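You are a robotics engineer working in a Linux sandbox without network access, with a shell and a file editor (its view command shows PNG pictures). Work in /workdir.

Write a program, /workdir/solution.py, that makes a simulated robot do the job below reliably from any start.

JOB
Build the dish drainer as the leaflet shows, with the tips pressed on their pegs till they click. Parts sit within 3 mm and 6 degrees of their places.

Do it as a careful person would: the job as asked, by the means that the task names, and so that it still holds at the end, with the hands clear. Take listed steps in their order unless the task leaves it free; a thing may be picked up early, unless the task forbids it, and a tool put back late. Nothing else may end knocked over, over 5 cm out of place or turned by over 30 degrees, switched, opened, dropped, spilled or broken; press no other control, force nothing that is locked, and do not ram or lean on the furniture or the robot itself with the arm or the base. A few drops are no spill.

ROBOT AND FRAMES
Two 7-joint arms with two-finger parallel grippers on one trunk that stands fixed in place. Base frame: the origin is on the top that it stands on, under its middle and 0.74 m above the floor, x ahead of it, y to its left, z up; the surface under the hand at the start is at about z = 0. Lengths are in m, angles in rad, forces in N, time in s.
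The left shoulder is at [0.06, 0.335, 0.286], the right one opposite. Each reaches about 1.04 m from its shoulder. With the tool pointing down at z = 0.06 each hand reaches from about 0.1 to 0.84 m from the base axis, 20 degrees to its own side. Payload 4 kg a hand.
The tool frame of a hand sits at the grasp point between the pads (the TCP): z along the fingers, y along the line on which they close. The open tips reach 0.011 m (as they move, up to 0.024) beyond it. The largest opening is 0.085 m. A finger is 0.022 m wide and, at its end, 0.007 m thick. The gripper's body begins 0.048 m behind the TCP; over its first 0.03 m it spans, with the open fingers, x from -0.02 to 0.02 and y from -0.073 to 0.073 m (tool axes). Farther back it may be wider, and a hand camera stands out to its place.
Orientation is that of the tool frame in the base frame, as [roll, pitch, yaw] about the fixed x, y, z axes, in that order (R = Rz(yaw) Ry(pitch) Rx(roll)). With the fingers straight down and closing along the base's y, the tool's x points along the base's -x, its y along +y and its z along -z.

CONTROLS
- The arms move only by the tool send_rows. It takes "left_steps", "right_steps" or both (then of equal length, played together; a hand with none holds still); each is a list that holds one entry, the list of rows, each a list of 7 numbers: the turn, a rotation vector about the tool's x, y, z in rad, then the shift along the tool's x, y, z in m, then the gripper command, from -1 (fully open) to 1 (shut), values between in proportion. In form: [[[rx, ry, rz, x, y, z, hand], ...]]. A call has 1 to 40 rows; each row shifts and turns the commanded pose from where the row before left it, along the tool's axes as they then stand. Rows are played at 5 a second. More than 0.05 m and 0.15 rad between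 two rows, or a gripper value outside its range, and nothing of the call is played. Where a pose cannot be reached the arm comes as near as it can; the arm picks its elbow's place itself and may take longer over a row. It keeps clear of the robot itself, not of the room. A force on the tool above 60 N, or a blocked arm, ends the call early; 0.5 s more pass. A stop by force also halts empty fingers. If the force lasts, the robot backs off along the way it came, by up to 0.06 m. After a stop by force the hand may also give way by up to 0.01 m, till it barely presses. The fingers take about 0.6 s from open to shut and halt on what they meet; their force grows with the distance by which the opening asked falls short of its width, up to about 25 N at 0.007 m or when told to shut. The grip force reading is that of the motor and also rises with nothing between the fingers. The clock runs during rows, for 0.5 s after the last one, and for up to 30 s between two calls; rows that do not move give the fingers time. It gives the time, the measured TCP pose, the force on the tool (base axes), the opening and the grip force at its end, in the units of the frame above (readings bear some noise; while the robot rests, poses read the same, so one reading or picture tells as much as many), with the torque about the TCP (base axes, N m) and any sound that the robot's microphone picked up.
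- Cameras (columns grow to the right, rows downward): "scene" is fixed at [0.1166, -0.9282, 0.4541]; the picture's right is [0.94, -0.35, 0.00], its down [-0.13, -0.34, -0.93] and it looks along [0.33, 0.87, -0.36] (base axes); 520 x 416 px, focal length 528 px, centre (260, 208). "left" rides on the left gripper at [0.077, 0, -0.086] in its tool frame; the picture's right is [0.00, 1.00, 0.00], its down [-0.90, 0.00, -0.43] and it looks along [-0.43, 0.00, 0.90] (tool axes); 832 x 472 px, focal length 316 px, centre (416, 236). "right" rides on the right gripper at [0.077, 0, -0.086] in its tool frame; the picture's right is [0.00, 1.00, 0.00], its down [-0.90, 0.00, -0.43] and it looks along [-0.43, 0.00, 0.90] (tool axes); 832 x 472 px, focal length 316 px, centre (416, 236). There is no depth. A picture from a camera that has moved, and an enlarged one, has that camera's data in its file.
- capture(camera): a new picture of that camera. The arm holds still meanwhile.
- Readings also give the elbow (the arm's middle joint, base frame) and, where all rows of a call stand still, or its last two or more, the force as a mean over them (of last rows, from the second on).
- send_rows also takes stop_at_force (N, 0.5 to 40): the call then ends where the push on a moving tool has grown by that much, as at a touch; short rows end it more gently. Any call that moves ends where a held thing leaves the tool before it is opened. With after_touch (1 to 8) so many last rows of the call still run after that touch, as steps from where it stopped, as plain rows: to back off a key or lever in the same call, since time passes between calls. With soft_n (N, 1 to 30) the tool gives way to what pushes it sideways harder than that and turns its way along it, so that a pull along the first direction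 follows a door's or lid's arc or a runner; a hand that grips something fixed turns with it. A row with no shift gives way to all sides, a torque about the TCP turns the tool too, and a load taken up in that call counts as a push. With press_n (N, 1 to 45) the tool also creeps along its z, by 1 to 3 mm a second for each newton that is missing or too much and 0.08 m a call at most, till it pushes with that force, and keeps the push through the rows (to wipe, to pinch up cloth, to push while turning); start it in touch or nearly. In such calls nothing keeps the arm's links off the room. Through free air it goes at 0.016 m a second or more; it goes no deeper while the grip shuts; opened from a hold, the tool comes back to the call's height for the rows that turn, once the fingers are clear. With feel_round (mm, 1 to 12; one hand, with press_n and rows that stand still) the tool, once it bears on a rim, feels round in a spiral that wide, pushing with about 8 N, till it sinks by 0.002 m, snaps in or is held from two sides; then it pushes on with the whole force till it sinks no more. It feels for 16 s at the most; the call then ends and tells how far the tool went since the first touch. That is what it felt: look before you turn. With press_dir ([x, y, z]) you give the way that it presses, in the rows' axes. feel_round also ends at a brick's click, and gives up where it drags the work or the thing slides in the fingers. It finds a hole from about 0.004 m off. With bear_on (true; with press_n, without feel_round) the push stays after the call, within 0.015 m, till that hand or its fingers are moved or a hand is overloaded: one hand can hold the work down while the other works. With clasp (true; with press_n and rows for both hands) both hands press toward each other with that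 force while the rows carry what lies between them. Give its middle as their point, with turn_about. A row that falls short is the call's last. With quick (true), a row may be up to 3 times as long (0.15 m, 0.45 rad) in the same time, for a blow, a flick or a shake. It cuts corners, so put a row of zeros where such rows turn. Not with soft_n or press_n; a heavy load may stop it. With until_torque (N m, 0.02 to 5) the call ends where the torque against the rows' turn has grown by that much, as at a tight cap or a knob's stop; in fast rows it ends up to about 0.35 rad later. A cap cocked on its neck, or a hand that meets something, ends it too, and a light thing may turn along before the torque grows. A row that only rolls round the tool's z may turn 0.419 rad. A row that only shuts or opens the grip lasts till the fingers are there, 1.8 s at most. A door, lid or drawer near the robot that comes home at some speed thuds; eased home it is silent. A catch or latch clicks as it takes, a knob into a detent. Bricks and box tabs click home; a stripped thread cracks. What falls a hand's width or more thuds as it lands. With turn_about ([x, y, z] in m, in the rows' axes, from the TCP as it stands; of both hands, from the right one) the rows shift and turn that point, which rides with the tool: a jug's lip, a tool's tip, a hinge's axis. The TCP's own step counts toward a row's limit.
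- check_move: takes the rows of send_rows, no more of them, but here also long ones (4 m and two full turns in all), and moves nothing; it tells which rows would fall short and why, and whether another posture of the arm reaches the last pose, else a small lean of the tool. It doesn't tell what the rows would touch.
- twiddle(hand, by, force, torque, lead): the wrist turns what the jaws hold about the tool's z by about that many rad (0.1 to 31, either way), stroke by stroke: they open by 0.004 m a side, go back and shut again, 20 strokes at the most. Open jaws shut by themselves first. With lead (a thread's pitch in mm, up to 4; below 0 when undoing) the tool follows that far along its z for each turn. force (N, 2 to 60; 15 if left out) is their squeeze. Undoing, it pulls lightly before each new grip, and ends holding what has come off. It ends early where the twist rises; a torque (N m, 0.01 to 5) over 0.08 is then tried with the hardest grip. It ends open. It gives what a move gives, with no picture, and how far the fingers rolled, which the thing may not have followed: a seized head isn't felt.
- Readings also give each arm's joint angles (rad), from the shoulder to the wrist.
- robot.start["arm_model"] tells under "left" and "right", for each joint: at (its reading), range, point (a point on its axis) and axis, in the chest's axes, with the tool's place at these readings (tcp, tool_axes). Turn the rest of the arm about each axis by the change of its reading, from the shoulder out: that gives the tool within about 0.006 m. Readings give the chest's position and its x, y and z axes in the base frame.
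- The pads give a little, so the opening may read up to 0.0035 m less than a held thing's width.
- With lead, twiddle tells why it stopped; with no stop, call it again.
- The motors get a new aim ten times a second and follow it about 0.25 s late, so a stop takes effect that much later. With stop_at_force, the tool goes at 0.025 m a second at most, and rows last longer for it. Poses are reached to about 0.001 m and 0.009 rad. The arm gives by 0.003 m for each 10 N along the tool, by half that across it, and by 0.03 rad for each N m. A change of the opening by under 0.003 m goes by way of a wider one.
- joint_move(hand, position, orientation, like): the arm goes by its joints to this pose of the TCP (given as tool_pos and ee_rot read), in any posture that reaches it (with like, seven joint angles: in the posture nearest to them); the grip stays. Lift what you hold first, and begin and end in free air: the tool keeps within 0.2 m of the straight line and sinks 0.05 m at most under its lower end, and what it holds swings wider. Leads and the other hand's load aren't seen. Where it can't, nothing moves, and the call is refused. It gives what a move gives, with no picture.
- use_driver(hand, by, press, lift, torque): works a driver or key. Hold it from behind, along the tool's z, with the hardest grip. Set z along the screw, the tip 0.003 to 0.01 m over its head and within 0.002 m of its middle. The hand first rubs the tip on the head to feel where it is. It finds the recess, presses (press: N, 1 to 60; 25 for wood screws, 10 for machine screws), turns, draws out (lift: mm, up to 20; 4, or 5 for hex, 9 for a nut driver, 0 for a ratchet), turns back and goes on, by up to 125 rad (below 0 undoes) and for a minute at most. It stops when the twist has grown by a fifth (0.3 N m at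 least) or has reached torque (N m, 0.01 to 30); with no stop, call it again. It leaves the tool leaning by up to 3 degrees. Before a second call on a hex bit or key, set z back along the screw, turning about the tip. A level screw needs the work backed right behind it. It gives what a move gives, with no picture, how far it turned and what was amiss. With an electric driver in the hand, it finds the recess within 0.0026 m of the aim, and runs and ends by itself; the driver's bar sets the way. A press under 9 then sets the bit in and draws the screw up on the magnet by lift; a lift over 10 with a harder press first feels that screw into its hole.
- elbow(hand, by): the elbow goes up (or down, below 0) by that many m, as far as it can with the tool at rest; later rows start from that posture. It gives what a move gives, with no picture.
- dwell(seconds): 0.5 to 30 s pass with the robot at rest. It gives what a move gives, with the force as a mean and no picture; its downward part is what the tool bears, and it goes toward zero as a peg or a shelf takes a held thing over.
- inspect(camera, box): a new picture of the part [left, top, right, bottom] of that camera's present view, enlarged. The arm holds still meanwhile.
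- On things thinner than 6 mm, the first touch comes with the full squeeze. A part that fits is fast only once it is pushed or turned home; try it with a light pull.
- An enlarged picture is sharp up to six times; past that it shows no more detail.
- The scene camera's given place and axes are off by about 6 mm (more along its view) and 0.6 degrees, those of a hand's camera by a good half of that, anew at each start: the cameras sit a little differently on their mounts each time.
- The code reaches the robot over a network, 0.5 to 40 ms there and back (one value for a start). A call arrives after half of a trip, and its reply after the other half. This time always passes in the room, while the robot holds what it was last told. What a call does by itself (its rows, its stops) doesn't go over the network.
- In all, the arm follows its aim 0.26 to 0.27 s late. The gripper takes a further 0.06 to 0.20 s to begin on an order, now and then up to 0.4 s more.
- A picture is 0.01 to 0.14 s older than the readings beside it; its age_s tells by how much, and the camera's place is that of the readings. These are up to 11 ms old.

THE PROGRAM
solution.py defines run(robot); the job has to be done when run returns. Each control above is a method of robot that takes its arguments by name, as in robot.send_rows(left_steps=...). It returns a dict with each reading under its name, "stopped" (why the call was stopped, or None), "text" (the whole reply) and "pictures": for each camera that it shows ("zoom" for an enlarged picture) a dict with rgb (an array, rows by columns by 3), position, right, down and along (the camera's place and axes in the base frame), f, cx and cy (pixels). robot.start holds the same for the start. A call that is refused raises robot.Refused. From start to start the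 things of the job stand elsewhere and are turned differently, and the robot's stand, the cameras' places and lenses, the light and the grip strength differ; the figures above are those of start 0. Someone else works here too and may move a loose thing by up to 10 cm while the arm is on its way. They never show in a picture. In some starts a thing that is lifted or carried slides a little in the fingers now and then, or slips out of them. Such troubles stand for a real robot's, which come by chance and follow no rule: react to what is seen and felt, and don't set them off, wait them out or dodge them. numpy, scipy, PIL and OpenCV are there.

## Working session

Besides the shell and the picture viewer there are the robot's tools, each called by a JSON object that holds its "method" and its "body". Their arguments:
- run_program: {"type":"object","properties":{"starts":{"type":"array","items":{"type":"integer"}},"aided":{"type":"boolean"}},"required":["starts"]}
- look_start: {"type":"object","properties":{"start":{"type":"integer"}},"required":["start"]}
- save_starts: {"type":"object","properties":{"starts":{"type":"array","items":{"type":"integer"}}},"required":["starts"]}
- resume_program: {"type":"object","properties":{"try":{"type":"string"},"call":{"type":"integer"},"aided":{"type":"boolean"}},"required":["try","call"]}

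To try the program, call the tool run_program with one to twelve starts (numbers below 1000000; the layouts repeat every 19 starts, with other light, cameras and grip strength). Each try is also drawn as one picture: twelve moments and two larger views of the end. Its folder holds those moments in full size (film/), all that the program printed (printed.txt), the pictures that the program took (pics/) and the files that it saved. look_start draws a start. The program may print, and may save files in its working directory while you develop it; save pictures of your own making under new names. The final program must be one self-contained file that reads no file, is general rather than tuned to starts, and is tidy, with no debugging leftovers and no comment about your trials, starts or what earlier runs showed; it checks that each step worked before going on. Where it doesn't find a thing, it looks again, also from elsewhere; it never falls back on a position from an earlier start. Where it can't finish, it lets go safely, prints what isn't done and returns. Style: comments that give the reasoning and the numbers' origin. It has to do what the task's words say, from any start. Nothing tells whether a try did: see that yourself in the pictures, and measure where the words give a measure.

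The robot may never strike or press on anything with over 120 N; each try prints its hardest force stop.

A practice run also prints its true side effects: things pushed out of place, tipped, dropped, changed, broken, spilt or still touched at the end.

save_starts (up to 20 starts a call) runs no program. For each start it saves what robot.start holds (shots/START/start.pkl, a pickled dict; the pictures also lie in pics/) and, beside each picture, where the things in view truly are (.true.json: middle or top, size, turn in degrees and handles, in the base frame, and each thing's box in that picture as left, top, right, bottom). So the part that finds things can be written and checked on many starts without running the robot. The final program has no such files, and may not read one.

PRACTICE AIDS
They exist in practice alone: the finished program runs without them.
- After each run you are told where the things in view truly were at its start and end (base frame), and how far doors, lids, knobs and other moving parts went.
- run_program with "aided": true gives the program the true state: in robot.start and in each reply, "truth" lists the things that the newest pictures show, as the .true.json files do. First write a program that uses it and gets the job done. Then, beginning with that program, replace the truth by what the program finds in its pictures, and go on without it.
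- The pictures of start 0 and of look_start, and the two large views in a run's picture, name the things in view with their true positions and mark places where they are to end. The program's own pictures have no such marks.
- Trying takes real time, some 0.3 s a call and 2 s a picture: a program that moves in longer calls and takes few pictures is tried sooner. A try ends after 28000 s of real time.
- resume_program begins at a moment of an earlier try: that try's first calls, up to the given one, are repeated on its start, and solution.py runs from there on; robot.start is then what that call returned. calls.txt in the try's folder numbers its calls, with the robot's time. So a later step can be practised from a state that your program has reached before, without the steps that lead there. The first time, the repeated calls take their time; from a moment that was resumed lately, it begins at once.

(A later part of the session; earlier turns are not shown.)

```bash
cd /workdir; cat dev/src/a_shapes.py dev/src/b_vision.py
```

```text
"""Builds the dish drainer in the order of its leaflet: rails, hoops, pegs, tips, cup, dividers.

Every thing has a model made of convex solids. Its pose is found by laying the model's outline
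on the edges in the hand cameras' pictures. The fits leave under 1 mm of play while a camera sits
some millimetres off its stated place, so each camera is first calibrated on the tray. Each part
is then looked at before it is gripped, measured in the fingers just above its seat, lowered with
a force stop, and looked at again once it is let go.
"""
import functools
import itertools

import cv2
import numpy as np
from scipy.ndimage import gaussian_filter1d, label, maximum_filter
from scipy.spatial import ConvexHull, KDTree
from scipy.spatial.transform import Rotation

MM = 0.001
DEG = np.pi / 180
UP = np.array([0.0, 0.0, 1.0])


class Trouble(Exception):
    """A step did not work; the text says what was seen or felt."""


class DeadEnd(Trouble):
    """All that could be thought of was tried, so more than one more go is of no use."""


# ---------------------------------------------------------------------------------------------
# Poses: 4 x 4 matrices, in metres
# ---------------------------------------------------------------------------------------------

def shift(x=0.0, y=0.0, z=0.0):
    pose = np.eye(4)
    pose[:3, 3] = x, y, z
    return pose


def turn(x=0.0, y=0.0, z=0.0):
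    """The pose that turns by this rotation vector."""
    pose = np.eye(4)
    pose[:3, :3] = Rotation.from_rotvec([x, y, z]).as_matrix()
    return pose


def inverse(pose):
    """Transposing instead would let rounding errors multiply as poses are updated."""
    return np.linalg.inv(pose)


def apply(pose, points):
    return np.asarray(points) @ pose[:3, :3].T + pose[:3, 3]


def step_of(pose):
    """Shift and rotation vector of a pose, as six numbers."""
    return np.r_[pose[:3, 3], Rotation.from_matrix(pose[:3, :3]).as_rotvec()]


def pose_of(step):
    return shift(*step[:3]) @ turn(*step[3:6])


def heading(pose):
    return np.arctan2(pose[1, 0], pose[0, 0])


def lean(pose):
    """Angle between the pose's z and the vertical."""
    return np.arccos(np.clip(pose[2, 2], -1, 1))


def distance(a, b):
    return np.linalg.norm(a[:3, 3] - b[:3, 3])


def angle_between(a, b):
    return np.arccos(np.clip(((a[:3, :3] * b[:3, :3]).sum() - 1) / 2, -1, 1))


def about(frame, change):
    """A change that is given in the axes of `frame`."""
    return frame @ change @ inverse(frame)


def wrap(angle):
    return (angle + np.pi) % (2 * np.pi) - np.pi


HAND_DOWN = turn(y=np.pi)


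# ---------------------------------------------------------------------------------------------
# Shapes. All sizes are in mm, measured in enlarged pictures from calibrated hand cameras.
# ---------------------------------------------------------------------------------------------

class Solid:
    """A convex piece of a thing. `look` names its colour; None is for a piece that is only in
    the way. A "hole" is a flat dark spot that faces along the thing's z, or down if at z = 0."""

    def __init__(self, points_mm, look=None):
        self.points = np.asarray(points_mm, float) * MM
        self.look = look
        self.stuff = look and look.split()[0]
        self.centre = (self.points.min(0) + self.points.max(0)) / 2
        self.radius = np.linalg.norm(self.points - self.centre, axis=1).max()

    def planes(self):
        return np.unique(ConvexHull(self.points).equations.round(7), axis=0)

    def surface(self):
        """Points all over the faces: 3 mm apart, and further on large pieces."""
        spacing = max(3 * MM, self.radius / 30)
        points = []
        for a, b, c in self.points[ConvexHull(self.points).simplices]:
            count = int(max(np.linalg.norm(side) for side in (b - a, c - a, c - b)) / spacing) + 1
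            u, v = np.mgrid[:count + 1, :count + 1].reshape(2, -1, 1) / count
            points.append((a + u * (b - a) + v * (c - a))[(u + v).ravel() <= 1])
        points = np.vstack(points)
        return points[np.unique((points / spacing).round(), axis=0, return_index=True)[1]]


def moved(shape, pose):
    return [Solid(apply(pose, solid.points) / MM, solid.look) for solid in shape]


def lathe(profile, x=0.0, y=0.0, sides=32):
    """Corners of a round piece; `profile` lists (radius, z)."""
    angles = np.arange(sides) * 2 * np.pi / sides
    return np.array([[x + r * np.cos(a), y + r * np.sin(a), z] for r, z in profile for a in angles])


def block(half_x, half_y, heights, x=0.0, y=0.0, rounding=0.0):
    """Corners of a box whose upright edges may be rounded."""
    rim = []
    for quarter, (sx, sy) in enumerate([(1, 1), (-1, 1), (-1, -1), (1, -1)]):
        for a in np.linspace(0, np.pi / 2, 5 if rounding else 1) + quarter * np.pi / 2:
            rim.append([x + sx * (half_x - rounding) + rounding * np.cos(a),
                        y + sy * (half_y - rounding) + rounding * np.sin(a)])
    return np.array([[px, py, z] for z in heights for px, py in rim])


def rod(start, end, radius, sides=16):
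    """Corners of a cylinder between two points (x, z) of the plane y = 0."""
    (x0, z0), (x1, z1) = start, end
    across = np.array([z0 - z1, 0, x1 - x0]) / np.hypot(x1 - x0, z1 - z0)
    angles = np.arange(sides) * 2 * np.pi / sides
    ring = radius * (np.outer(np.cos(angles), [0, 1, 0]) + np.outer(np.sin(angles), across))
    return np.vstack([ring + [x0, 0, z0], ring + [x1, 0, z1]])


# The tray's x runs from its hoop end to its cup end, as in the leaflet's view from above.
FLOOR = 8.5
RAIL_X, RAIL_Y, PIN_SPAN = -58, 50, 95
HOOP_PITCH = 36
HOOP_HEIGHT = {"low hoop": 70, "tall hoop": 105}
SOCKET_X, SOCKET_Y = 76, 62
CUP_X = 135
SLOT_Y = 21.3


def tray_shape():
    solids = [Solid(block(175, 100, (FLOOR - 0.5, FLOOR), rounding=14))]
    for s, t in itertools.product((-1, 1), repeat=2):
        pin = lathe([(4, FLOOR), (4, 26), (2, 29)], RAIL_X + s * PIN_SPAN, t * RAIL_Y, 20)
        solids.append(Solid(pin, "white"))
        solids.append(Solid(block(1.45, 11.9, (FLOOR, 20), CUP_X + s * 27.5, t * 40), "white"))
    for s in (-1, 1):
        solids.append(Solid(block(11.9, 1.45, (FLOOR, 20), CUP_X, s * 67.5), "white"))
        solids.append(Solid(block(161, 1.5, (0, 15.2), y=s * 98.4)))
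        solids.append(Solid(block(1.5, 86, (0, 15.2), x=s * 173.4)))
    for s in (-1, 0, 1):
        solids.append(Solid(lathe([(13.1, FLOOR), (13.1, 29.7)], SOCKET_X, s * SOCKET_Y), "white"))
    return solids


def rail_shape():
    holes = [(3.85, k * HOOP_PITCH) for k in range(-2, 3)] + [(4.65, s * PIN_SPAN) for s in (-1, 1)]
    return ([Solid(block(107, 10.9, (0, 22)), "wood")]
            + [Solid(lathe([(r, 22)], x, sides=24), "hole") for r, x in holes])


def hoop_shape(height, look):
    """6 mm wire with round-ended legs 100 mm apart, bends of 14 mm radius and a sleeve on top."""
    solids = [Solid(rod((-33, height), (33, height), 6.1, 24), look)]
    for s in (-1, 1):
        bend = [(s * (36 + 14 * np.cos(a)), height - 14 + 14 * np.sin(a))
                for a in np.linspace(0, np.pi / 2, 4)]
        solids.append(Solid(lathe([(1.2, 0.2), (2.4, 1.2), (3, 3), (3, 40)], s * 50, sides=16),
                            "steel end"))
        line = [(s * 50, 39)] + bend[:-1] + [(s * 32, height)]
        solids += [Solid(rod(a, b, 3), "steel") for a, b in zip(line, line[1:])]
    return solids


def cup_shape():
    """A floor and four walls, 3 mm thick."""
    corners = np.vstack([block(65, 25, (0, 79.5), rounding=6), block(62, 22, (0, 79.5))])
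    walls = [corners[s * corners[:, axis] >= inner] for axis, inner in enumerate((62, 22))
             for s in (-1, 1)]
    return ([Solid(wall, "cup") for wall in walls + [block(65, 25, (0, 3), rounding=6)]]
            + [Solid(block(62, 22, (79.5,), rounding=3), "hole")])


def leaflet_shape():
    """The card leans back along x and makes a wedge with its prop. Its white edge can be faint,
    so the dark picture of the drainer from above helps to know it."""
    slope = np.array([185, 0, 263]) / np.hypot(185, 263)
    card = [[x, y, z] for x, z in ((0, 2), (185, 265), (188, 263), (3, 0)) for y in (-212, 212)]
    picture = [up * slope + [0, y, 2] for up in (11, 75) for y in (-42, -162)]
    return [Solid(card, "cup"), Solid(picture, "hole"), Solid(card + [[193, -212, 0], [193, 212, 0]])]


SHAPES = {
    "tray": tray_shape(),
    # The rounded rim is no help in measuring the tray, but it is in finding it.
    "tray and rim": tray_shape() + [Solid(block(175, 100, (0, FLOOR), rounding=14), "dark")],
    "rail": rail_shape(),
    "low hoop": hoop_shape(HOOP_HEIGHT["low hoop"], "sleeve"),
    "tall hoop": hoop_shape(HOOP_HEIGHT["tall hoop"], "teal"),
    "peg": [Solid(lathe([(8, 0), (8, 36), (6, 40)]), "wood"),
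            Solid(lathe([(6, 30), (6, 97), (4.2, 100)]), "wood")],
    "tip": [Solid(lathe([(10.45, 0), (10.45, 15.3), (8, 20)], sides=40), "teal"),
            Solid(lathe([(6.5, 0)]), "hole")],
    "cup": cup_shape(),
    "divider": [Solid(block(21, 46, (-1.8, 1.8), y=46, rounding=4)[:, [0, 2, 1]], "teal")],
    "hoop holder": [Solid(block(68, 105, (0, 8)), "brown")]
    + [Solid(block(60, 8, (8, 30), y=k * 42)) for k in range(-2, 3)],
    "peg holder": [Solid(block(28, 110, (0, 8)), "brown")]
    + [Solid(lathe([(13, 8), (13, 29)], y=k * 45, sides=12)) for k in (-2, -1, 0)]
    + [Solid(block(26, 7, (8, 29), y=k * 45)) for k in (1, 2)],
    "leaflet": leaflet_shape(),
    # Left of the hoop holder stand someone else's bottles and a tap, up to 0.2 m high.
    "neighbour": [Solid(block(300, 120, (0, 220), y=640))],
}
SHAPES.update({"sleeve of " + kind: SHAPES[kind][:1] for kind in HOOP_HEIGHT})
ROUND_KINDS = ("peg", "tip")
ON_THE_TABLE = {"rail": 2, "cup": 1, "tip": 3}  # the parts that stand by themselves
# What each holder brings, on its floor of 8 mm. It is much easier to know with its parts in it.
SLOTS = {holder: [(kind, shift(0, (k - 2) * pitch * MM, 8 * MM)) for k, kind in enumerate(kinds)]
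         for holder, pitch, kinds in (("hoop holder", 42, ["low hoop"] * 2 + ["tall hoop"] * 3),
                                      ("peg holder", 45, ["peg"] * 3 + ["divider"] * 2))}
SHAPES.update({"full " + holder: sum((moved(SHAPES[kind], pose) for kind, pose in slots),
                                     SHAPES[holder]) for holder, slots in SLOTS.items()})


def finger_reach(opening):
    """How far the fingertips stand out past the TCP: they swing on links of 57 mm."""
    return (np.sqrt(57 ** 2 - (opening / MM / 2 - 5) ** 2) - 35.3) * MM


@functools.lru_cache(maxsize=None)
def finger_shape(opening_mm):
    """The two fingers with their links, and the palm, in the tool frame."""
    inner, end = opening_mm / 2, finger_reach(opening_mm * MM) / MM
    elbow = -66 - 0.28 * opening_mm
    outlines = [(11, [(inner, end), (inner + 7, end), (inner + 13, end - 7),
                      (inner + 13, end - 38), (inner, end - 38)]),
                (19.5, [(inner, end - 40), (inner + 13, end - 38), (20, -82), (6, -82)]),
                (14, [(inner + 10, end - 40), (inner + 30, end - 44), (68, elbow + 4),
                      (60, elbow - 6), (inner + 10, end - 54)])]
    solids = [Solid([[x, s * y, z] for x in (-half, half) for y, z in outline])
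              for half, outline in outlines for s in (-1, 1)]
    palm = [[x, s * y, z] for s in (-1, 1) for w, y, z in ((16, 22, -50), (20, 42, -85))
            for x in (-w, w)]
    return solids + [Solid(palm)]


# The rest of the hand: its body, the camera, the box opposite, the wrist's housing and the wrist.
HAND_SHAPE = [Solid(lathe([(40, -85), (40, -150)], sides=12)),
              Solid(block(22, 17, (-84, -118), x=78)),
              Solid(block(13, 17, (-82, -120), x=-43)),
              Solid(block(25, 46, (-142, -167), x=56)),
              Solid(lathe([(42, -150), (48, -340)], sides=12))]

# The feet of the two arms and the camera post between them, in the base frame.
ROBOT_SHAPE = [Solid(lathe([(50, 0), (50, 340)], x, y, 12))
               for x, y in ((60, 335), (0, 0), (60, -335))]


class Thing:
    """Something on the table, with its pose as last seen."""

    def __init__(self, kind, pose, shape=None):
        self.kind = kind
        self.pose = pose
        self.shape = shape or SHAPES[kind]
        self.holder = None  # while it stands in one

    def corners(self):
        return apply(self.pose, np.vstack([solid.points for solid in self.shape]))

    def surface(self):
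        return apply(self.pose, np.vstack([solid.surface for solid in self.shape
                                           if solid.look != "hole"]))

    def middle(self):
        corners = self.corners()
        return (corners.min(0) + corners.max(0)) / 2


# ---------------------------------------------------------------------------------------------
# Seeing
# ---------------------------------------------------------------------------------------------

# For each look, the mixes of red, green and blue that drop where one leaves such a thing. A drop
# in such a mix keeps its place under any colour cast. Between the fingers teal goes nearly black.
# Steel mirrors what is round it, so either way counts; a leg's end is only clear over its hole.
BRIGHT, DARK, WARM = np.array([(0.5, 0.4, 0.1), (-0.5, -0.5, 0.0), (1.0, 0.2, -0.8)])
EDGE_MIXES = {"white": [BRIGHT], "hole": [DARK], "dark": [DARK], "wood": [(0.8, 0.2, -1.0)],
              "teal": [(-1.0, 0.7, 0.3), 0.3 * DARK], "cup": [WARM, 0.4 * BRIGHT],
              "brown": [(0.3, -0.4, -0.6)], "sleeve": [BRIGHT, (1.5, 0, -1.5)],
              "steel": [BRIGHT, DARK], "steel end": [BRIGHT]}
WEAK_EDGE = 3.0  # grey levels a pixel; the cameras' grain stays below this after smoothing


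class Lens:
    """How a hand camera differs from its stated place and focal length."""

    def __init__(self):
        self.offset = np.eye(4)
        self.scale = 1.0


class View:
    """A picture from a hand camera, with the pose that the hand had."""

    def __init__(self, picture, lens, tool, opening):
        self.rgb = picture["rgb"].astype(np.float32)
        self.size = np.array(self.rgb.shape[1::-1])
        self.stated = stated_camera(picture)
        self.stated_focal = picture["f"]
        self.centre = np.array([picture["cx"], picture["cy"]]) - 0.5
        self.lens = lens
        self.tool = tool
        self.fingers = Thing("fingers", tool, finger_shape(round(opening / MM)))

    @property
    def camera(self):
        return self.stated @ self.lens.offset

    @property
    def focal(self):
        return self.stated_focal * self.lens.scale

    def project(self, points):
        """Pixels of points in the base frame. What is behind the camera lands far outside."""
        local = apply(inverse(self.camera), points)
        return local[..., :2] / np.maximum(local[..., 2:], 5 * MM) * self.focal + self.centre

    def shows(self, pixels, border=3):
        return ((pixels >= border) & (pixels <= self.size - 1 - border)).all(-1)

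    def pixel_size(self, point):
        """The width in m that one pixel covers at this point."""
        return max(apply(inverse(self.camera), point)[2], 0.03) / self.focal

    def colours(self, pixels):
        pixels = pixels.astype(np.float32)
        return cv2.remap(self.rgb, pixels[..., 0], pixels[..., 1], cv2.INTER_LINEAR,
                         borderMode=cv2.BORDER_REPLICATE)


def stated_camera(picture):
    left, _, right = np.linalg.svd(np.array([picture[k] for k in ("right", "down", "along")]).T)
    pose = shift(*picture["position"])
    pose[:3, :3] = left @ right
    return pose


class Shadow:
    """The convex patch that one solid covers in a view."""

    def __init__(self, view, solid, pose):
        self.solid, self.pose = solid, pose
        points = apply(pose, solid.points)
        pixels = view.project(points)
        order = cv2.convexHull(pixels.astype(np.float32), returnPoints=False).ravel()
        self.points, self.pixels = points[order], pixels[order]
        sides = np.roll(self.pixels, -1, 0) - self.pixels
        self.lengths = np.maximum(np.hypot(*sides.T), 1e-6)
        self.normals = np.c_[sides[:, 1], -sides[:, 0]] / self.lengths[:, None]
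        self.low, self.high = self.pixels.min(0), self.pixels.max(0)

    def rim(self, spacing):
        """Points round the patch's rim, `spacing` pixels apart, and their outward normals."""
        ends = np.r_[0, np.cumsum(self.lengths)]
        along = np.arange(spacing / 2, ends[-1], spacing)
        side = np.searchsorted(ends, along, "right") - 1
        part = ((along - ends[side]) / self.lengths[side])[:, None]
        points = self.points[side] * (1 - part) + np.roll(self.points, -1, 0)[side] * part
        return points, self.normals[side]

    def covers(self, pixels, margin):
        offsets = (self.pixels * self.normals).sum(1)
        return (pixels @ self.normals.T - offsets).max(1) < margin

    def in_front_of(self, eye, points):
        """Whether the rays from the eye enter this solid before they reach their points."""
        to_solid = inverse(self.pose)
        eye, points = apply(to_solid, eye), apply(to_solid, points)
        planes = self.solid.planes
        height = planes[:, :3] @ eye + planes[:, 3]
        facing = height > 0
        lengths = np.linalg.norm(points - eye, axis=1)
        rays = (points - eye) / lengths[:, None]
        entry = (height[facing] / np.maximum(-rays @ planes[facing, :3].T, 1e-9)).max(1, initial=0)
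        # A ray that only grazes the solid passes it at its far end at the latest.
        return np.minimum(entry, (rays @ (self.solid.points - eye).T).max(1)) < lengths - 0.7 * MM


def shadows(view, things):
    """The shadows of the things' solids, but for those that lie behind the camera."""
    to_camera = inverse(view.camera)
    return [Shadow(view, solid, thing.pose) for thing in things for solid in thing.shape
            if apply(to_camera @ thing.pose, solid.points)[:, 2].max() > 0]


def cover_of(view, thing, others):
    """The shadows of the fingers and of other things that come near this thing in a view."""
    pixels = view.project(thing.corners())
    margin = 0.015 / view.pixel_size(thing.middle())
    low, high = pixels.min(0) - margin, pixels.max(0) + margin
    near = []
    for other in others + [view.fingers]:
        pixels = view.project(other.corners())
        if other is not thing and (pixels.max(0) > low).all() and (pixels.min(0) < high).all():
            near += [s for s in shadows(view, [other]) if (s.high > low).all() and (s.low < high).all()]
    return near


def outline(view, thing, cover, spacing):
    """The edges of a thing that should show in a view, by look: {look: (points, normals)}.
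    `cover` holds the shadows of what else is there."""
    eye = view.camera[:3, 3]
    own = shadows(view, [thing])
    blockers = [s for s in own + cover if s.solid.look != "hole"]
    found = {}
    for shadow in own:
        look = shadow.solid.look
        if look is None or (shadow.high < 0).any() or (shadow.low > view.size).any():
            continue
        facing = thing.pose[:3, 2] * (1 if shadow.solid.centre[2] else -1)
        if look == "hole" and (eye - shadow.points[0]) @ facing < 0.02:
            continue
        points, normals = shadow.rim(spacing)
        pixels = view.project(points)
        seen = view.shows(pixels)
        for other in blockers:
            if other is shadow or (other.low > shadow.high + 3).any() \
                    or (other.high < shadow.low - 3).any():
                continue
            if other.solid.stuff == shadow.solid.stuff:  # no edge shows within one colour
                seen &= ~other.covers(pixels + 1.5 * normals, 0.5)
            elif not (look == "hole" and other in own):
                near = seen & other.covers(pixels, 2.5)
                if near.any():
                    seen[near] = ~other.in_front_of(eye, points[near])
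        if seen.any():
            found.setdefault(look, []).append((points[seen], normals[seen]))
    return {look: tuple(np.vstack(part) for part in zip(*pieces)) for look, pieces in found.items()}


def find_edges(view, look, pixels, normals, reach):
    """Offset along each normal of the best edge within `reach` pixels, and its strength."""
    steps = np.arange(-reach - 2, reach + 2.01, 0.5)
    lines = pixels[:, None] + normals[:, None] * steps[:, None]
    sideways = normals[:, None, ::-1] * [-1, 1]
    profile = sum(view.colours(lines + k * sideways) for k in (-1, 0, 1)) / 3
    slope = 2 * gaussian_filter1d(profile, 1.4, axis=1, order=1)
    slope = (-slope @ np.transpose(EDGE_MIXES[look])).max(2)
    peaks = np.zeros_like(slope)
    inner = slope[:, 1:-1]
    peaks[:, 1:-1] = np.where((inner >= slope[:, :-2]) & (inner > slope[:, 2:]), inner, 0)
    # The root keeps a strong edge further off from outvoting a fair one close by.
    best = (np.sqrt(np.maximum(peaks, 0)) * np.exp(-0.5 * (steps / reach) ** 2)).argmax(1)
    best, rows = best.clip(1, len(steps) - 2), np.arange(len(pixels))
    before, at, after = slope[rows, best - 1], slope[rows, best], slope[rows, best + 1]
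    between = ((before - after) / np.minimum(before - 2 * at + after, -1e-6)).clip(-1, 1)
    return steps[best] + 0.25 * between, peaks[rows, best]


def measure(view, thing, cover, reach):
    """Compares a thing's outline with the picture. Gives the outline's points; for each, how far
    (m, across the view) it should move, and along which direction in space; and whether an edge
    was found there at all."""
    size = view.pixel_size(thing.middle())
    camera = view.camera
    parts = [(np.zeros((0, 3)), np.zeros(0), np.zeros((0, 3)), np.zeros(0, bool))]
    spacing = np.clip(1.2 * MM / size, 2, 6)
    for look, (points, normals) in outline(view, thing, cover, spacing).items():
        pixels = view.project(points)
        offset, strength = find_edges(view, look, pixels, normals, max(2.0, reach / size))
        depth = apply(inverse(camera), points)[:, 2]
        slant = ((pixels - view.centre) * normals).sum(1) / view.focal
        parts.append((points, offset * depth / view.focal,
                      np.c_[normals, -slant] @ camera[:3, :3].T, strength > WEAK_EDGE))
    return [np.concatenate(column) for column in zip(*parts)]


def robust_step(slopes, wanted, noise, reach, drift, spread):
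    """Least squares in which edges count little that stray by a good part of `reach`. `drift` is
    how far the unknowns are from what was believed before, `spread` how far they may well be."""
    step = np.zeros(len(spread))
    for _ in range(8):
        misfit = wanted - slopes @ step
        scale = np.maximum(noise, 1.5 * np.median(np.abs(misfit)))
        tolerance = np.maximum(scale, 0.4 * reach)
        # Neighbouring edge points share their errors; some eight of them count as one.
        weight = 1 / (1 + (misfit / tolerance) ** 2) ** 2 / scale ** 2 / 8
        normal = slopes.T @ (slopes * weight[:, None]) + np.diag(spread ** -2.0)
        step = np.linalg.solve(normal, slopes.T @ (weight * wanted) - drift / spread ** 2)
    return step


def motion_slopes(frame, points, directions):
    """How a small shift and turn in `frame` moves the points along their directions."""
    local, along = apply(inverse(frame), points), directions @ frame[:3, :3]
    return np.c_[along, np.cross(local, along)]


def spread_of(x=0.0, y=0.0, z=0.0, roll=0.0, pitch=0.0, yaw=0.0):
    """Expected doubt about a pose, given in mm and degrees; what is left out is taken as known."""
    return np.maximum(np.r_[np.array([x, y, z]) * MM, np.array([roll, pitch, yaw]) * DEG], 1e-7)


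def fit(thing, views, others, spread, reach=4 * MM, frame=None):
    """Moves a copy of the thing till its outline lies on the edges in the views. `spread` is in
    the axes of `frame` (the thing's own if left out). Gives the pose, the share of the outline
    that has an edge on it, and the outline's visible length in m."""
    frame = thing.pose if frame is None else frame
    in_frame = inverse(frame) @ thing.pose
    trial = Thing(thing.kind, thing.pose, thing.shape)
    covers = [cover_of(view, thing, others) for view in views]
    sizes = [view.pixel_size(thing.middle()) for view in views]
    moved = np.eye(4)
    for share in (1, 1, 0.6, 0.35, 0.2, 0.1, 0.1):
        results = [measure(view, trial, cover, reach * share) for view, cover in zip(views, covers)]
        pixel = np.concatenate([np.full(len(r[0]), size) for r, size in zip(results, sizes)])
        points, wanted, directions, found = [np.concatenate(c) for c in zip(*results)]
        length = np.clip(1.2 * MM, 2 * pixel, 6 * pixel)
        if found.sum() < 8:
            return thing.pose, 0.0, length.sum()
        slopes = motion_slopes(frame @ moved, points, directions)
        noise = np.maximum(0.6 * pixel[found], 0.12 * MM)
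        step = robust_step(slopes[found], wanted[found], noise, reach * share, step_of(moved),
                           spread)
        moved = moved @ pose_of(step)
        trial.pose = frame @ moved @ in_frame
    on_edge = found & (np.abs(wanted - slopes @ step) < np.maximum(pixel, 0.4 * MM))
    return trial.pose, (on_edge @ length) / length.sum(), length.sum()


def best_fit(kind, poses, views, others, spread, pivot):
    """Fits from several poses and keeps the fit with the most outline on edges. The first pose is
    the likeliest, so another must be clearly better. `spread` is in the axes of `pivot`, which
    rides on the thing."""
    results = [fit(Thing(kind, pose), views, others, spread, frame=pose @ pivot) for pose in poses]
    worth = np.array([(share - 0.4) * length for _, share, length in results])
    worth[0] += 0.04 * results[0][2]
    return results[worth.argmax()]


def calibrate(lens, tray, views, others):
    """Finds the camera's true mount and focal length, and the tray's pose, as those with which
    the tray fits all views at once. Gives the share of the outline that then lies on edges."""
    # The mount is off by about 4 mm (more along the view) and 0.4 degrees, the lens by 0.5 %.
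    spread = np.r_[spread_of(20, 20, 0.5, yaw=5), spread_of(5, 5, 8, 0.6, 0.6, 0.6), 0.008]
    first = tray.pose
    for reach in np.array([8, 8, 5, 3, 2, 1, 0.7, 0.7]) * MM:
        rows = []
        for view in views:
            cover = cover_of(view, tray, others)
            points, wanted, directions, found = measure(view, tray, cover, reach)
            camera = view.camera
            across = (apply(inverse(camera), points) * (directions @ camera[:3, :3]))[:, :2].sum(1)
            slopes = np.c_[motion_slopes(tray.pose, points, directions),
                           -motion_slopes(camera, points, directions), across]
            rows.append((slopes, wanted, found, np.full(len(found), view.pixel_size(tray.middle()))))
        slopes, wanted, found, pixel = [np.concatenate(column) for column in zip(*rows)]
        if found.sum() < 100:
            return 0.0
        drift = np.r_[step_of(inverse(first) @ tray.pose), step_of(lens.offset), lens.scale - 1]
        step = robust_step(slopes[found], wanted[found], 0.5 * pixel[found], reach, drift, spread)
        tray.pose = tray.pose @ pose_of(step[:6])
        lens.offset = lens.offset @ pose_of(step[6:12])
        lens.scale *= 1 + step[12]
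    return np.mean(found & (np.abs(wanted - slopes @ step) < np.maximum(pixel, 0.4 * MM)))
```

```bash
cd /workdir; cat dev/src/c_find.py
```

```text
# ---------------------------------------------------------------------------------------------
# Finding things that rest on a level face, by trying their outlines everywhere
# ---------------------------------------------------------------------------------------------

BEARINGS, SLANTS, SLANT_STEP = 16, 6, 12 * DEG  # the directions from which outlines are kept
EDGE_WAYS = 16
# Ratios of colours don't change with light and shade. For each look, the mix of the logarithms of
# red, green and blue that drops by about 1 where one leaves it. Bare wire is too faint to search.
LIGHTER, DARKER = (0.6, 0.6, 0.3), (-0.4, -0.4, -0.2)
LOG_MIXES = {"teal": [(-1.4, 1.4, 0)], "wood": [(0.2, 2.0, -2.0)], "white": [LIGHTER],
             "brown": [(2.4, -2.4, 0), DARKER], "cup": [(6, 0, -6), LIGHTER], "hole": [DARKER],
             "sleeve": [LIGHTER, (4, 0, -4)], "dark": [(-0.6, -0.6, -0.6)]}
LOOKS = list(LOG_MIXES)
# The ranges of log(red / green) and log(green / blue) that a look has under any of the casts.
PALE = ((-0.15, 0.22), (-0.12, 0.3))
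HUES = {"teal": ((-9, -0.27), (-0.2, 9)), "wood": ((-0.05, 0.36), (0.27, 9)),
        "brown": ((0.05, 9), (-9, 9)), "white": PALE, "sleeve": PALE, "cup": PALE}
UNSEEN = 255
SURE, LIKELY = 0.65, 0.42  # clarities: chance finds stay under the one, true ones over the other


def has_hue(look, logarithms):
    ratios = -np.diff(logarithms, axis=-1)
    low, high = np.transpose(HUES.get(look, ((-9, 9), (-9, 9))))
    return ((ratios > low) & (ratios < high)).all(-1)


def logarithms_of(view):
    """The 15 grey levels that are added keep the grain of dark spots from counting."""
    return np.log(cv2.GaussianBlur(view.rgb, (0, 0), 0.9) + 15)


def resting(kind, pose):
    """The thing, turned as in `pose`, resting on z = 0 with its middle over the origin."""
    thing = Thing(kind, pose, [solid for solid in SHAPES[kind] if solid.look])
    return shift(*-thing.middle()[:2], -thing.corners()[:, 2].min()) @ pose


@functools.lru_cache(maxsize=None)
def outlines_of(kind, roll, pitch):
    """A resting thing's pose and its outline from every direction: its points, their outward
    normals and their looks, each indexed by direction and point."""
    thing = Thing(kind, resting(kind, turn(roll * DEG, pitch * DEG)),
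                  [solid for solid in SHAPES[kind] if solid.look])
    middle = thing.middle()
    focal = 60 / np.linalg.norm(thing.corners() - middle, axis=1).max()
    count = 80 if kind.startswith("full") else 40
    table = []
    for slant, bearing in itertools.product(range(SLANTS), range(BEARINGS)):
        eye = (shift(*middle) @ turn(z=2 * np.pi * bearing / BEARINGS) @ turn(y=slant * SLANT_STEP)
               @ shift(z=0.6) @ HAND_DOWN)
        picture = dict(zip(("right", "down", "along", "position"), eye[:3].T),
                       rgb=np.zeros((200, 200, 3)), f=0.6 * focal, cx=100, cy=100)
        found = outline(View(picture, Lens(), eye, 0), thing, [], 2)
        rows = np.vstack([np.c_[points, normals @ eye[:3, :2].T, [LOOKS.index(look)] * len(points)]
                          for look, (points, normals) in found.items() if look in LOOKS])
        table.append(rows[np.linspace(0, len(rows) - 1, count).astype(int)])
    table = np.array(table, np.float32)
    return thing.pose, table[..., :3], table[..., 3:6], table[..., 6].astype(int)


def painted(view, patches, values, border):
    """A picture in which each shadow, widened by `border` pixels, has its value; the greater
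    value wins."""
    picture = np.zeros(view.rgb.shape[:2], np.float32)
    for value, shadow in sorted(zip(values, patches), key=lambda entry: entry[0]):
        cv2.fillConvexPoly(picture, shadow.pixels.clip(-2e4, 2e4).astype(np.int32), float(value))
    return cv2.dilate(picture, np.ones((2 * border + 1,) * 2, np.uint8))


def edge_maps(view, looks, slack, cover):
    """For each look and each way that an edge can face: how clear (0 to 100) such an edge is
    within `slack` pixels, at half the picture's size. What `cover` hides is UNSEEN."""
    width, height = view.size // 2
    halved = np.s_[:2 * height:2, :2 * width:2]
    maps = np.zeros((len(LOOKS), EDGE_WAYS, height, width), np.uint8)
    patch = np.ones((2 * slack + 1, 2 * slack + 1), np.uint8)
    logarithms = logarithms_of(view)
    for look, mix in [(look, mix) for look in looks for mix in LOG_MIXES[LOOKS[look]]]:
        level = logarithms @ np.float32(mix)
        slope, way = cv2.cartToPolar(*[cv2.Sobel(level, -1, *axis, scale=-1 / 8)
                                       for axis in ((1, 0), (0, 1))])
        clear = (100 * np.clip((slope - 0.05) / 0.12, 0, 1)).astype(np.uint8)
        clear *= cv2.dilate(np.uint8(has_hue(LOOKS[look], logarithms)), np.ones((3, 3), np.uint8))
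        way = (way * (EDGE_WAYS / (2 * np.pi))).astype(np.uint8) % EDGE_WAYS
        for k in range(EDGE_WAYS):
            facing = (way == k) | (way == (k - 1) % EDGE_WAYS)
            maps[look, k] = np.maximum(maps[look, k], cv2.dilate(clear * facing, patch)[halved])
    hidden = painted(view, shadows(view, cover + [view.fingers]), itertools.repeat(1), 2)[halved]
    hidden[[0, -1]] = hidden[:, [0, -1]] = 1
    maps[looks] |= np.uint8(hidden * UNSEEN)
    return maps


def likely_poses(kind, views, cover, area, floor=0.0, tipped=(0, 0)):
    """Tries a thing, tipped by these degrees about its x and y, at all places and turns in an
    area (two corners). Yields the poses at which its outline finds most edges, the best first."""
    rest, points, normals, looks = outlines_of(kind, *tipped)
    radius = np.hypot(points[..., 0], points[..., 1]).max()
    step = 4 * MM + radius / 30
    count = 1 if kind in ROUND_KINDS else int(np.ceil(2 * radius / step))
    symmetric = kind.startswith(("rail", "cup", "tip", "sleeve")) and not any(tipped)
    yaws = np.arange(count if symmetric else 2 * count) * np.pi / count
    grid = np.mgrid[area[0][0]:area[1][0]:step, area[0][1]:area[1][1]:step]
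    places = np.c_[grid.reshape(2, -1).T, np.full(grid[0].size, floor)]
    middles = places + points[..., 2].mean() * UP
    clear, seen = np.zeros((2, len(yaws), len(places)), np.float32)
    for view in views:
        inside = np.flatnonzero(view.shows(view.project(middles), -40))
        if not len(inside):
            continue
        camera = view.camera
        slack = round(0.8 * step / view.pixel_size(middles[inside].mean(0)))
        maps = edge_maps(view, np.unique(looks), max(slack, 2), cover)
        rays = camera[:3, 3] - middles[inside]
        slants = np.arctan2(np.hypot(rays[:, 0], rays[:, 1]), rays[:, 2]) / SLANT_STEP
        slants = slants.round().clip(0, SLANTS - 1).astype(int)
        origins = apply(inverse(camera), places[inside]).astype(np.float32)
        for k, yaw in enumerate(yaws):
            bearings = (np.arctan2(rays[:, 1], rays[:, 0]) - yaw) * BEARINGS / (2 * np.pi)
            which = slants * BEARINGS + bearings.round().astype(int) % BEARINGS
            to_camera = (turn(z=-yaw) @ camera)[:3, :3].astype(np.float32)
            facing = normals @ to_camera
            ways = np.arctan2(facing[..., 1], facing[..., 0]) * EDGE_WAYS / (2 * np.pi)
            x, y, z = [(points @ to_camera[:, axis])[which] + origins[:, axis, None]
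                       for axis in range(3)]
            scale = np.float32(view.focal / 2) / np.maximum(z, 0.01)
            column, row = [np.int32((along * scale + np.float32(centre / 2 + 0.5)).clip(0, size - 1))
                           for along, centre, size in zip((x, y), view.centre, view.size // 2)]
            layer = np.int32(looks * EDGE_WAYS + ways.round().astype(int) % EDGE_WAYS)
            values = maps.ravel()[(layer[which] * maps.shape[2] + row) * maps.shape[3] + column]
            unseen = (values == UNSEEN).sum(1)
            clear[k, inside] += values.sum(1) - UNSEEN * unseen
            seen[k, inside] += looks.shape[1] - unseen
    # Half an outline's worth of doubt keeps a pose that is nearly all hidden from winning.
    scores = (clear / 100 / (seen + looks.shape[1] / 2)).reshape(len(yaws), *grid[0].shape)
    peaks = np.flatnonzero(scores == maximum_filter(scores, (3, 5, 5), mode="wrap"))
    for peak in peaks[np.argsort(-scores.ravel()[peaks])]:
        k, place = divmod(peak, len(places))
        yield shift(*places[place]) @ turn(z=yaws[k]) @ rest


def clarity(thing, views, others):
    """How well the colours drop across the thing's outline: 1 at best, 0 by chance. What is
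    hidden of the outline counts a little against it."""
    total, seen, whole = 0.0, 10, 0
    for view in views:
        gap = max(1.7, 0.7 * MM / view.pixel_size(thing.middle()))
        whole += sum(len(points) for look, (points, _) in outline(view, thing, [], gap).items()
                     if look in LOG_MIXES)
        cover = cover_of(view, thing, others)
        for look, (points, normals) in outline(view, thing, cover, gap).items():
            if look in LOG_MIXES:
                sides = view.project(points)[:, None] + normals[:, None] * [[-gap], [gap]]
                inside, outside = np.log(view.colours(sides) + 15).swapaxes(0, 1)
                drop = ((inside - outside) @ np.transpose(LOG_MIXES[look])).max(1)
                drop = np.clip(drop / 0.4, -1, has_hue(look, inside))
                # The short ends of a long thing are all that tells where it is along its length.
                rarity = (normals @ np.linalg.inv(normals.T @ normals / len(normals)
                                                  + 0.1 * np.eye(2)) * normals).sum(1)
                total += drop @ rarity / rarity.mean()
                seen += len(drop)
    return total / max(seen, 0.6 * whole)


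def behind_fingers(view, pixels):
    return np.any([shadow.covers(pixels, 0) for shadow in shadows(view, [view.fingers])], 0)


def open_views(thing, views):
    """The three nearest views in which the fingers don't hide the thing's middle."""
    middle = thing.middle()[None]
    free = [view for view in views if view.shows(view.project(middle), 10)[0]
            and not behind_fingers(view, view.project(middle))[0]]
    return sorted(free, key=lambda view: np.linalg.norm(view.camera[:3, 3] - middle))[:3]


def refit(thing, views, others, doubt_mm):
    """Fits a thing that rests as it is believed to, and gives its clarity then."""
    views = open_views(thing, views) or views
    sway = 3 if thing.kind in HOOP_HEIGHT and lean(thing.pose) < 0.2 else 0  # a slot's play
    spin = 0 if thing.kind in ROUND_KINDS and abs(thing.pose[2, 2]) > 0.9 else doubt_mm
    spread = spread_of(doubt_mm, doubt_mm, 0.3, sway, 0, spin)
    if thing.kind == "divider" and thing.holder:
        # Seen edge-on its turn is unsure, and a skew grip would wedge it: it stays square.
        spread = spread_of(1.5, doubt_mm)
    foot = shift(*thing.middle()[:2], thing.corners()[:, 2].min()) @ turn(z=heading(thing.pose))
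    thing.pose = fit(thing, views, others, spread, doubt_mm * MM, foot)[0]
    return clarity(thing, views, others)


def is_gone(thing, views, others, least=1.0):
    """Whether the views show that a thing is not at its pose. For one that is, the share of its
    outline on edges and its clarity add up to over 1.1. Under 25 mm of outline tell nothing."""
    others = [other for other in others if other is not thing]
    pose, share, length = fit(thing, views, others, spread_of(1.5, 1.5, 0.5, 1, 1, 1))
    seen = Thing(thing.kind, pose)
    value = share + clarity(seen, views, others)
    note('    there?', pp(inverse(thing.pose) @ pose), share, value - share, length, views[0].number, '!!' if value < 1.1 else '')  # LOG
    return length > 0.025 and (value < least or np.linalg.norm(seen.middle() - thing.middle()) > 4 * MM)


def stands_in(thing, holder):
    """Whether a part stands upright on a holder's floor."""
    foot = apply(inverse(holder.pose), thing.pose[:3, 3])
    return (holder.kind in SLOTS and lean(thing.pose) < 8 * DEG and foot[2] < 12 * MM
            and any(kind == thing.kind for kind, _ in SLOTS[holder.kind])
            and (np.abs(foot[:2]) < holder.shape[0].points.max(0)[:2]).all())


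def overlaps(thing, others):
    """Whether a tenth of the thing's core would be well inside the table, or in other things.
    The slots of a holder are modelled as solid, so they don't count for a part that is in one."""
    points = apply(thing.pose, np.vstack([0.6 * solid.surface + 0.4 * solid.centre
                                          for solid in thing.shape if solid.look != "hole"]))
    inside = points[:, 2] < -4 * MM
    for other in others:
        local = apply(inverse(other.pose), points)
        for solid in other.shape[:1] if stands_in(thing, other) else other.shape:
            if solid.look != "hole" and (np.abs(local - solid.centre) < solid.radius).all(1).any():
                inside |= (local @ solid.planes[:, :3].T + solid.planes[:, 3]).max(1) < 0
    return inside.mean() > 0.1


def find_upright(kind, count, views, others, area, least=LIKELY):
    """Up to `count` things of a kind on the table, besides the others that are known."""
    found = []
    for pose in itertools.islice(likely_poses(kind, views, others, area), 2 * count + 3):
        thing = Thing(kind, pose)
        if not overlaps(thing, [other for value, other in found if value > SURE]):
            found.append((refit(thing, views, others, 7), thing))
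    chosen = []
    for value, thing in sorted(found, key=lambda entry: -entry[0]):
        if not overlaps(thing, others + chosen): thing.value = value  # LOG
        if len(chosen) < count and value > least and not overlaps(thing, others + chosen):
            chosen.append(thing)
    note('  found', kind, *['(%d %d %d | %d %d %d) %.2f' % (*pp(t.pose), t.value) for _, t in sorted(found, key=lambda entry: -entry[0]) if hasattr(t, 'value')][:count + 1])  # LOG
    return chosen


def area_round(point, margin):
    return point[:2] - margin, point[:2] + margin


# ---------------------------------------------------------------------------------------------
# Finding a part that may lie any way: where the views agree on its colour
# ---------------------------------------------------------------------------------------------

VOXEL = 3 * MM
# The coloured body of each part: its look, its thickness in mm, and a frame in its middle with
# the z along its length.
BODIES = {"rail": ("wood", 22, shift(z=11 * MM) @ turn(y=np.pi / 2)),
          "low hoop": ("sleeve", 12, shift(z=70 * MM) @ turn(y=np.pi / 2)),
          "tall hoop": ("teal", 12, shift(z=105 * MM) @ turn(y=np.pi / 2)),
          "peg": ("wood", 12, shift(z=46 * MM)), "tip": ("teal", 20, shift(z=10 * MM)),
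          "divider": ("teal", 0, shift(z=46 * MM)), "cup": ("cup", 50, shift(z=40 * MM))}


def disc(width):
    return cv2.getStructuringElement(cv2.MORPH_ELLIPSE, (int(width) | 1,) * 2)


def colour_votes(view, kind, known, pixel):
    """For each pixel: whether it shows the part's colour where no known thing does, and the
    height over which the part can't be on that ray."""
    look, thickness, _ = BODIES[kind]
    coloured = has_hue(look, logarithms_of(view))
    patches = [s for s in shadows(view, known + [view.fingers]) if s.solid.look != "hole"]
    alike = [s for s in patches if HUES.get(s.solid.look) == HUES[look]]
    alike += shadows(view, [thing for thing in known if thing.kind in ("leaflet", "robot")])
    explained = painted(view, alike, itertools.repeat(1), round(2.5 * MM / pixel)) > 0
    fresh = cv2.morphologyEx(np.uint8(coloured & ~explained), cv2.MORPH_OPEN,
                             disc(0.4 * thickness * MM / pixel))
    tops = painted(view, patches, [apply(s.pose, s.solid.points)[:, 2].max() for s in patches], 1)
    tops[(cv2.dilate(np.uint8(coloured), disc(3 * MM / pixel + 1)) > 0) | explained] = 1
    return fresh, tops


def blobs(kind, views, known, area):
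    """Clouds of the places that two views show in the part's colour and that no view sees
    through, the best supported first: (points, weights)."""
    xs, ys = [np.arange(low, high, VOXEL) for low, high in zip(*area)]
    heights = np.arange(VOXEL / 2, 0.15, VOXEL)
    votes, vetoes = np.zeros((2, len(heights), len(ys), len(xs)), np.uint8)
    for view in views:
        pixel = (view.camera[2, 3] - 0.03) / view.focal
        fresh, tops = colour_votes(view, kind, known, pixel)
        optics = np.c_[view.focal * np.eye(3, 2), np.r_[view.centre, 1]]
        for k, height in enumerate(heights):
            plane = [[VOXEL, 0, xs[0]], [0, VOXEL, ys[0]], [0, 0, height], [0, 0, 1]]
            warp = functools.partial(
                cv2.warpPerspective, M=optics @ inverse(view.camera)[:3] @ plane,
                dsize=(len(xs), len(ys)), flags=cv2.INTER_NEAREST | cv2.WARP_INVERSE_MAP)
            votes[k] += warp(fresh)
            vetoes[k] += warp(tops, borderValue=1) < height
    labels, _ = label(votes >= 2 + 2 * vetoes, np.ones((3, 3, 3)))
    z, y, x = np.nonzero(labels)
    points, weights = np.c_[xs[x], ys[y], heights[z]], votes[z, y, x] ** 2.0
    labels = labels[z, y, x]
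    support = np.bincount(labels, weights)
    return [(points[labels == k], weights[labels == k]) for k in np.argsort(-support)[:4]
            if support[k] > 60]


def poses_in_blob(kind, points, weights):
    """The poses of a part that put its body along a blob."""
    middle = np.average(points, 0, weights)
    if kind == "tip":
        turns = [np.eye(4), HAND_DOWN] + [turn(z=k * np.pi / 4) @ turn(y=np.pi / 2) for k in range(8)]
    else:
        axis = np.linalg.eigh(np.cov(points.T, aweights=weights))[1][:, -1]
        along = turn(z=np.arctan2(axis[1], axis[0])) @ turn(y=np.arccos(axis[2]))
        turns = ([along, along @ HAND_DOWN] if kind == "peg"
                 else [along @ turn(z=spin * DEG) for spin in range(0, 180, 15)])
    return [shift(*middle) @ pose @ inverse(BODIES[kind][2]) for pose in turns]


def by_outline(kind, tippings, floors, views, known, area):
    """Tries a thing's outline at these tilts and heights. For each of the places where it shows
    best, gives the poses that were found there, the best first."""
    hue = HUES[SHAPES[kind][0].look]
    found = []
    for floor in floors:
        # What may hide it at that height, and what has edges like its own.
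        cover = [Thing(thing.kind, thing.pose, [solid]) for thing in known for solid in thing.shape
                 if solid.look != "hole" and (HUES.get(solid.look) == hue or apply(
                     thing.pose, solid.points)[:, 2].max() > floor + 0.032)]
        for tipped in tippings:
            for pose in itertools.islice(likely_poses(kind, views, cover, area, floor, tipped), 2):
                thing = Thing(kind, pose)
                near = open_views(thing, views) or views
                thing.pose, share, _ = fit(thing, near, known, spread_of(5, 5, 6, 12, 12, 8),
                                           5 * MM, shift(*thing.middle()))
                found.append((share + clarity(thing, near, known), thing))
    places = []
    for value, thing in sorted(found, key=lambda entry: -entry[0]):
        same = [place for place in places if np.linalg.norm(place[0].middle() - thing.middle()) < 0.035]
        if same:
            same[0].append(thing)
        elif value > 1 and not overlaps(thing, known):
            note('    outline', kind, thing.middle() * 1000, value)  # LOG
            places.append([thing])
    return [[thing.pose for thing in place] for place in places[:4]]


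def guesses(kind, views, known, area):
    """Where a missing part may be, the likeliest place first: for each, a list of poses. Cup and
    pale sleeves are too much like the table for blobs, and a teal one is often half hidden."""
    if kind == "cup":
        tippings = [(roll, 0) for roll in range(0, 181, 30)] + [(0, 45), (0, 90)]
        return by_outline(kind, tippings, (0, 0.015), views, known, area)
    if kind not in HOOP_HEIGHT:
        return [poses_in_blob(kind, *blob) for blob in blobs(kind, views, known, area)]
    sleeves = by_outline("sleeve of " + kind, [(0, 0), (0, 18), (0, 40)],
                         np.arange(0, HOOP_HEIGHT[kind] + 15, 13) * MM, views, known, area)
    return [[poses[0] @ about(BODIES[kind][2], turn(z=spin * DEG)) for spin in range(0, 360, 15)]
            for poses in sleeves]


def laid_flat(thing):
    """The thing, tipped on to a side that it nearly rests on, on the table and on the tray."""
    middle = thing.middle()
    sides = [side for side in ConvexHull(thing.corners()).equations if side[2] < -np.cos(12 * DEG)]
    if not sides:
        return []
    side = max(sides, key=lambda side: side[:3] @ middle + side[3])
    pose = about(shift(*middle), turn(*np.cross(UP, side[:3]))) @ thing.pose
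    lowest = Thing(thing.kind, pose).corners()[:, 2].min()
    return [Thing(thing.kind, shift(z=floor - lowest) @ pose) for floor in (0, FLOOR * MM)]


def is_reversed(cup, views):
    """A cup's outline is the same upside down. But its floor is evenly lit (the logarithm of its
    brightness spreads by under 0.2), while in its mouth that spreads by about 1."""
    vote = 0.0
    for view, (height, outward) in itertools.product(views, ((79.5, 1), (0, -1))):
        end = apply(cup.pose, np.mgrid[-60:61:4, -20:21:4, height:height + 1].reshape(3, -1).T * MM)
        ray = view.camera[:3, 3] - end.mean(0)
        facing = outward * ray @ cup.pose[:3, 2] / np.linalg.norm(ray)
        pixels = view.project(end)
        seen = view.shows(pixels) & ~behind_fingers(view, pixels)
        if facing > 0.1 and seen.mean() > 0.6:
            levels = np.log(view.colours(pixels[None, seen]).mean(-1) + 15)
            vote += outward * facing * (np.ptp(np.percentile(levels, [10, 90])) - 0.35)
    return vote < 0


def settle_on(kind, poses, views, known):
    """Fits a part freely from these poses. Gives how well the best fit shows (0 to 1), and it."""
    body = BODIES[kind][2]
    spread = spread_of(4, 4, 8, 12, 12, 0 if kind in ROUND_KINDS else 10)
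    poses = [pose for pose in poses if Thing(kind, pose).corners()[:, 2].min() > -0.025] or poses
    for _ in range(2):
        pose, share, _ = best_fit(kind, poses, views, known, spread, body)
        # A blob's middle is off where a part of it is hidden.
        poses = [pose @ about(body, shift(z=along * MM)) for along in (0, -8, 8, -18, 18)]
    results = [(share, Thing(kind, pose))]
    # Heights are the least sure in pictures from above, so lying flat gets the benefit of doubt.
    for flat in laid_flat(Thing(kind, pose)):
        flat.pose, share, _ = fit(flat, views, known, spread_of(3, 3, yaw=3), 3 * MM,
                                  shift(*flat.middle()))
        results.append((share + 0.05, flat))
    for share, thing in results: note('    settle', kind, pp(thing.pose), share, clarity(thing, views, known), 'low', thing.corners()[:, 2].min() * 1000, overlaps(thing, known), [v.number for v in views])  # LOG
    value, thing = max((((share + clarity(thing, views, known)) / 2 - overlaps(thing, known), thing)
                        for share, thing in results), key=lambda entry: entry[0])
    thing.pose = shift(z=max(-thing.corners()[:, 2].min(), 0)) @ thing.pose
    if kind == "cup" and is_reversed(thing, views):
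        thing.pose = thing.pose @ about(body, HAND_DOWN)
    return value, thing
```

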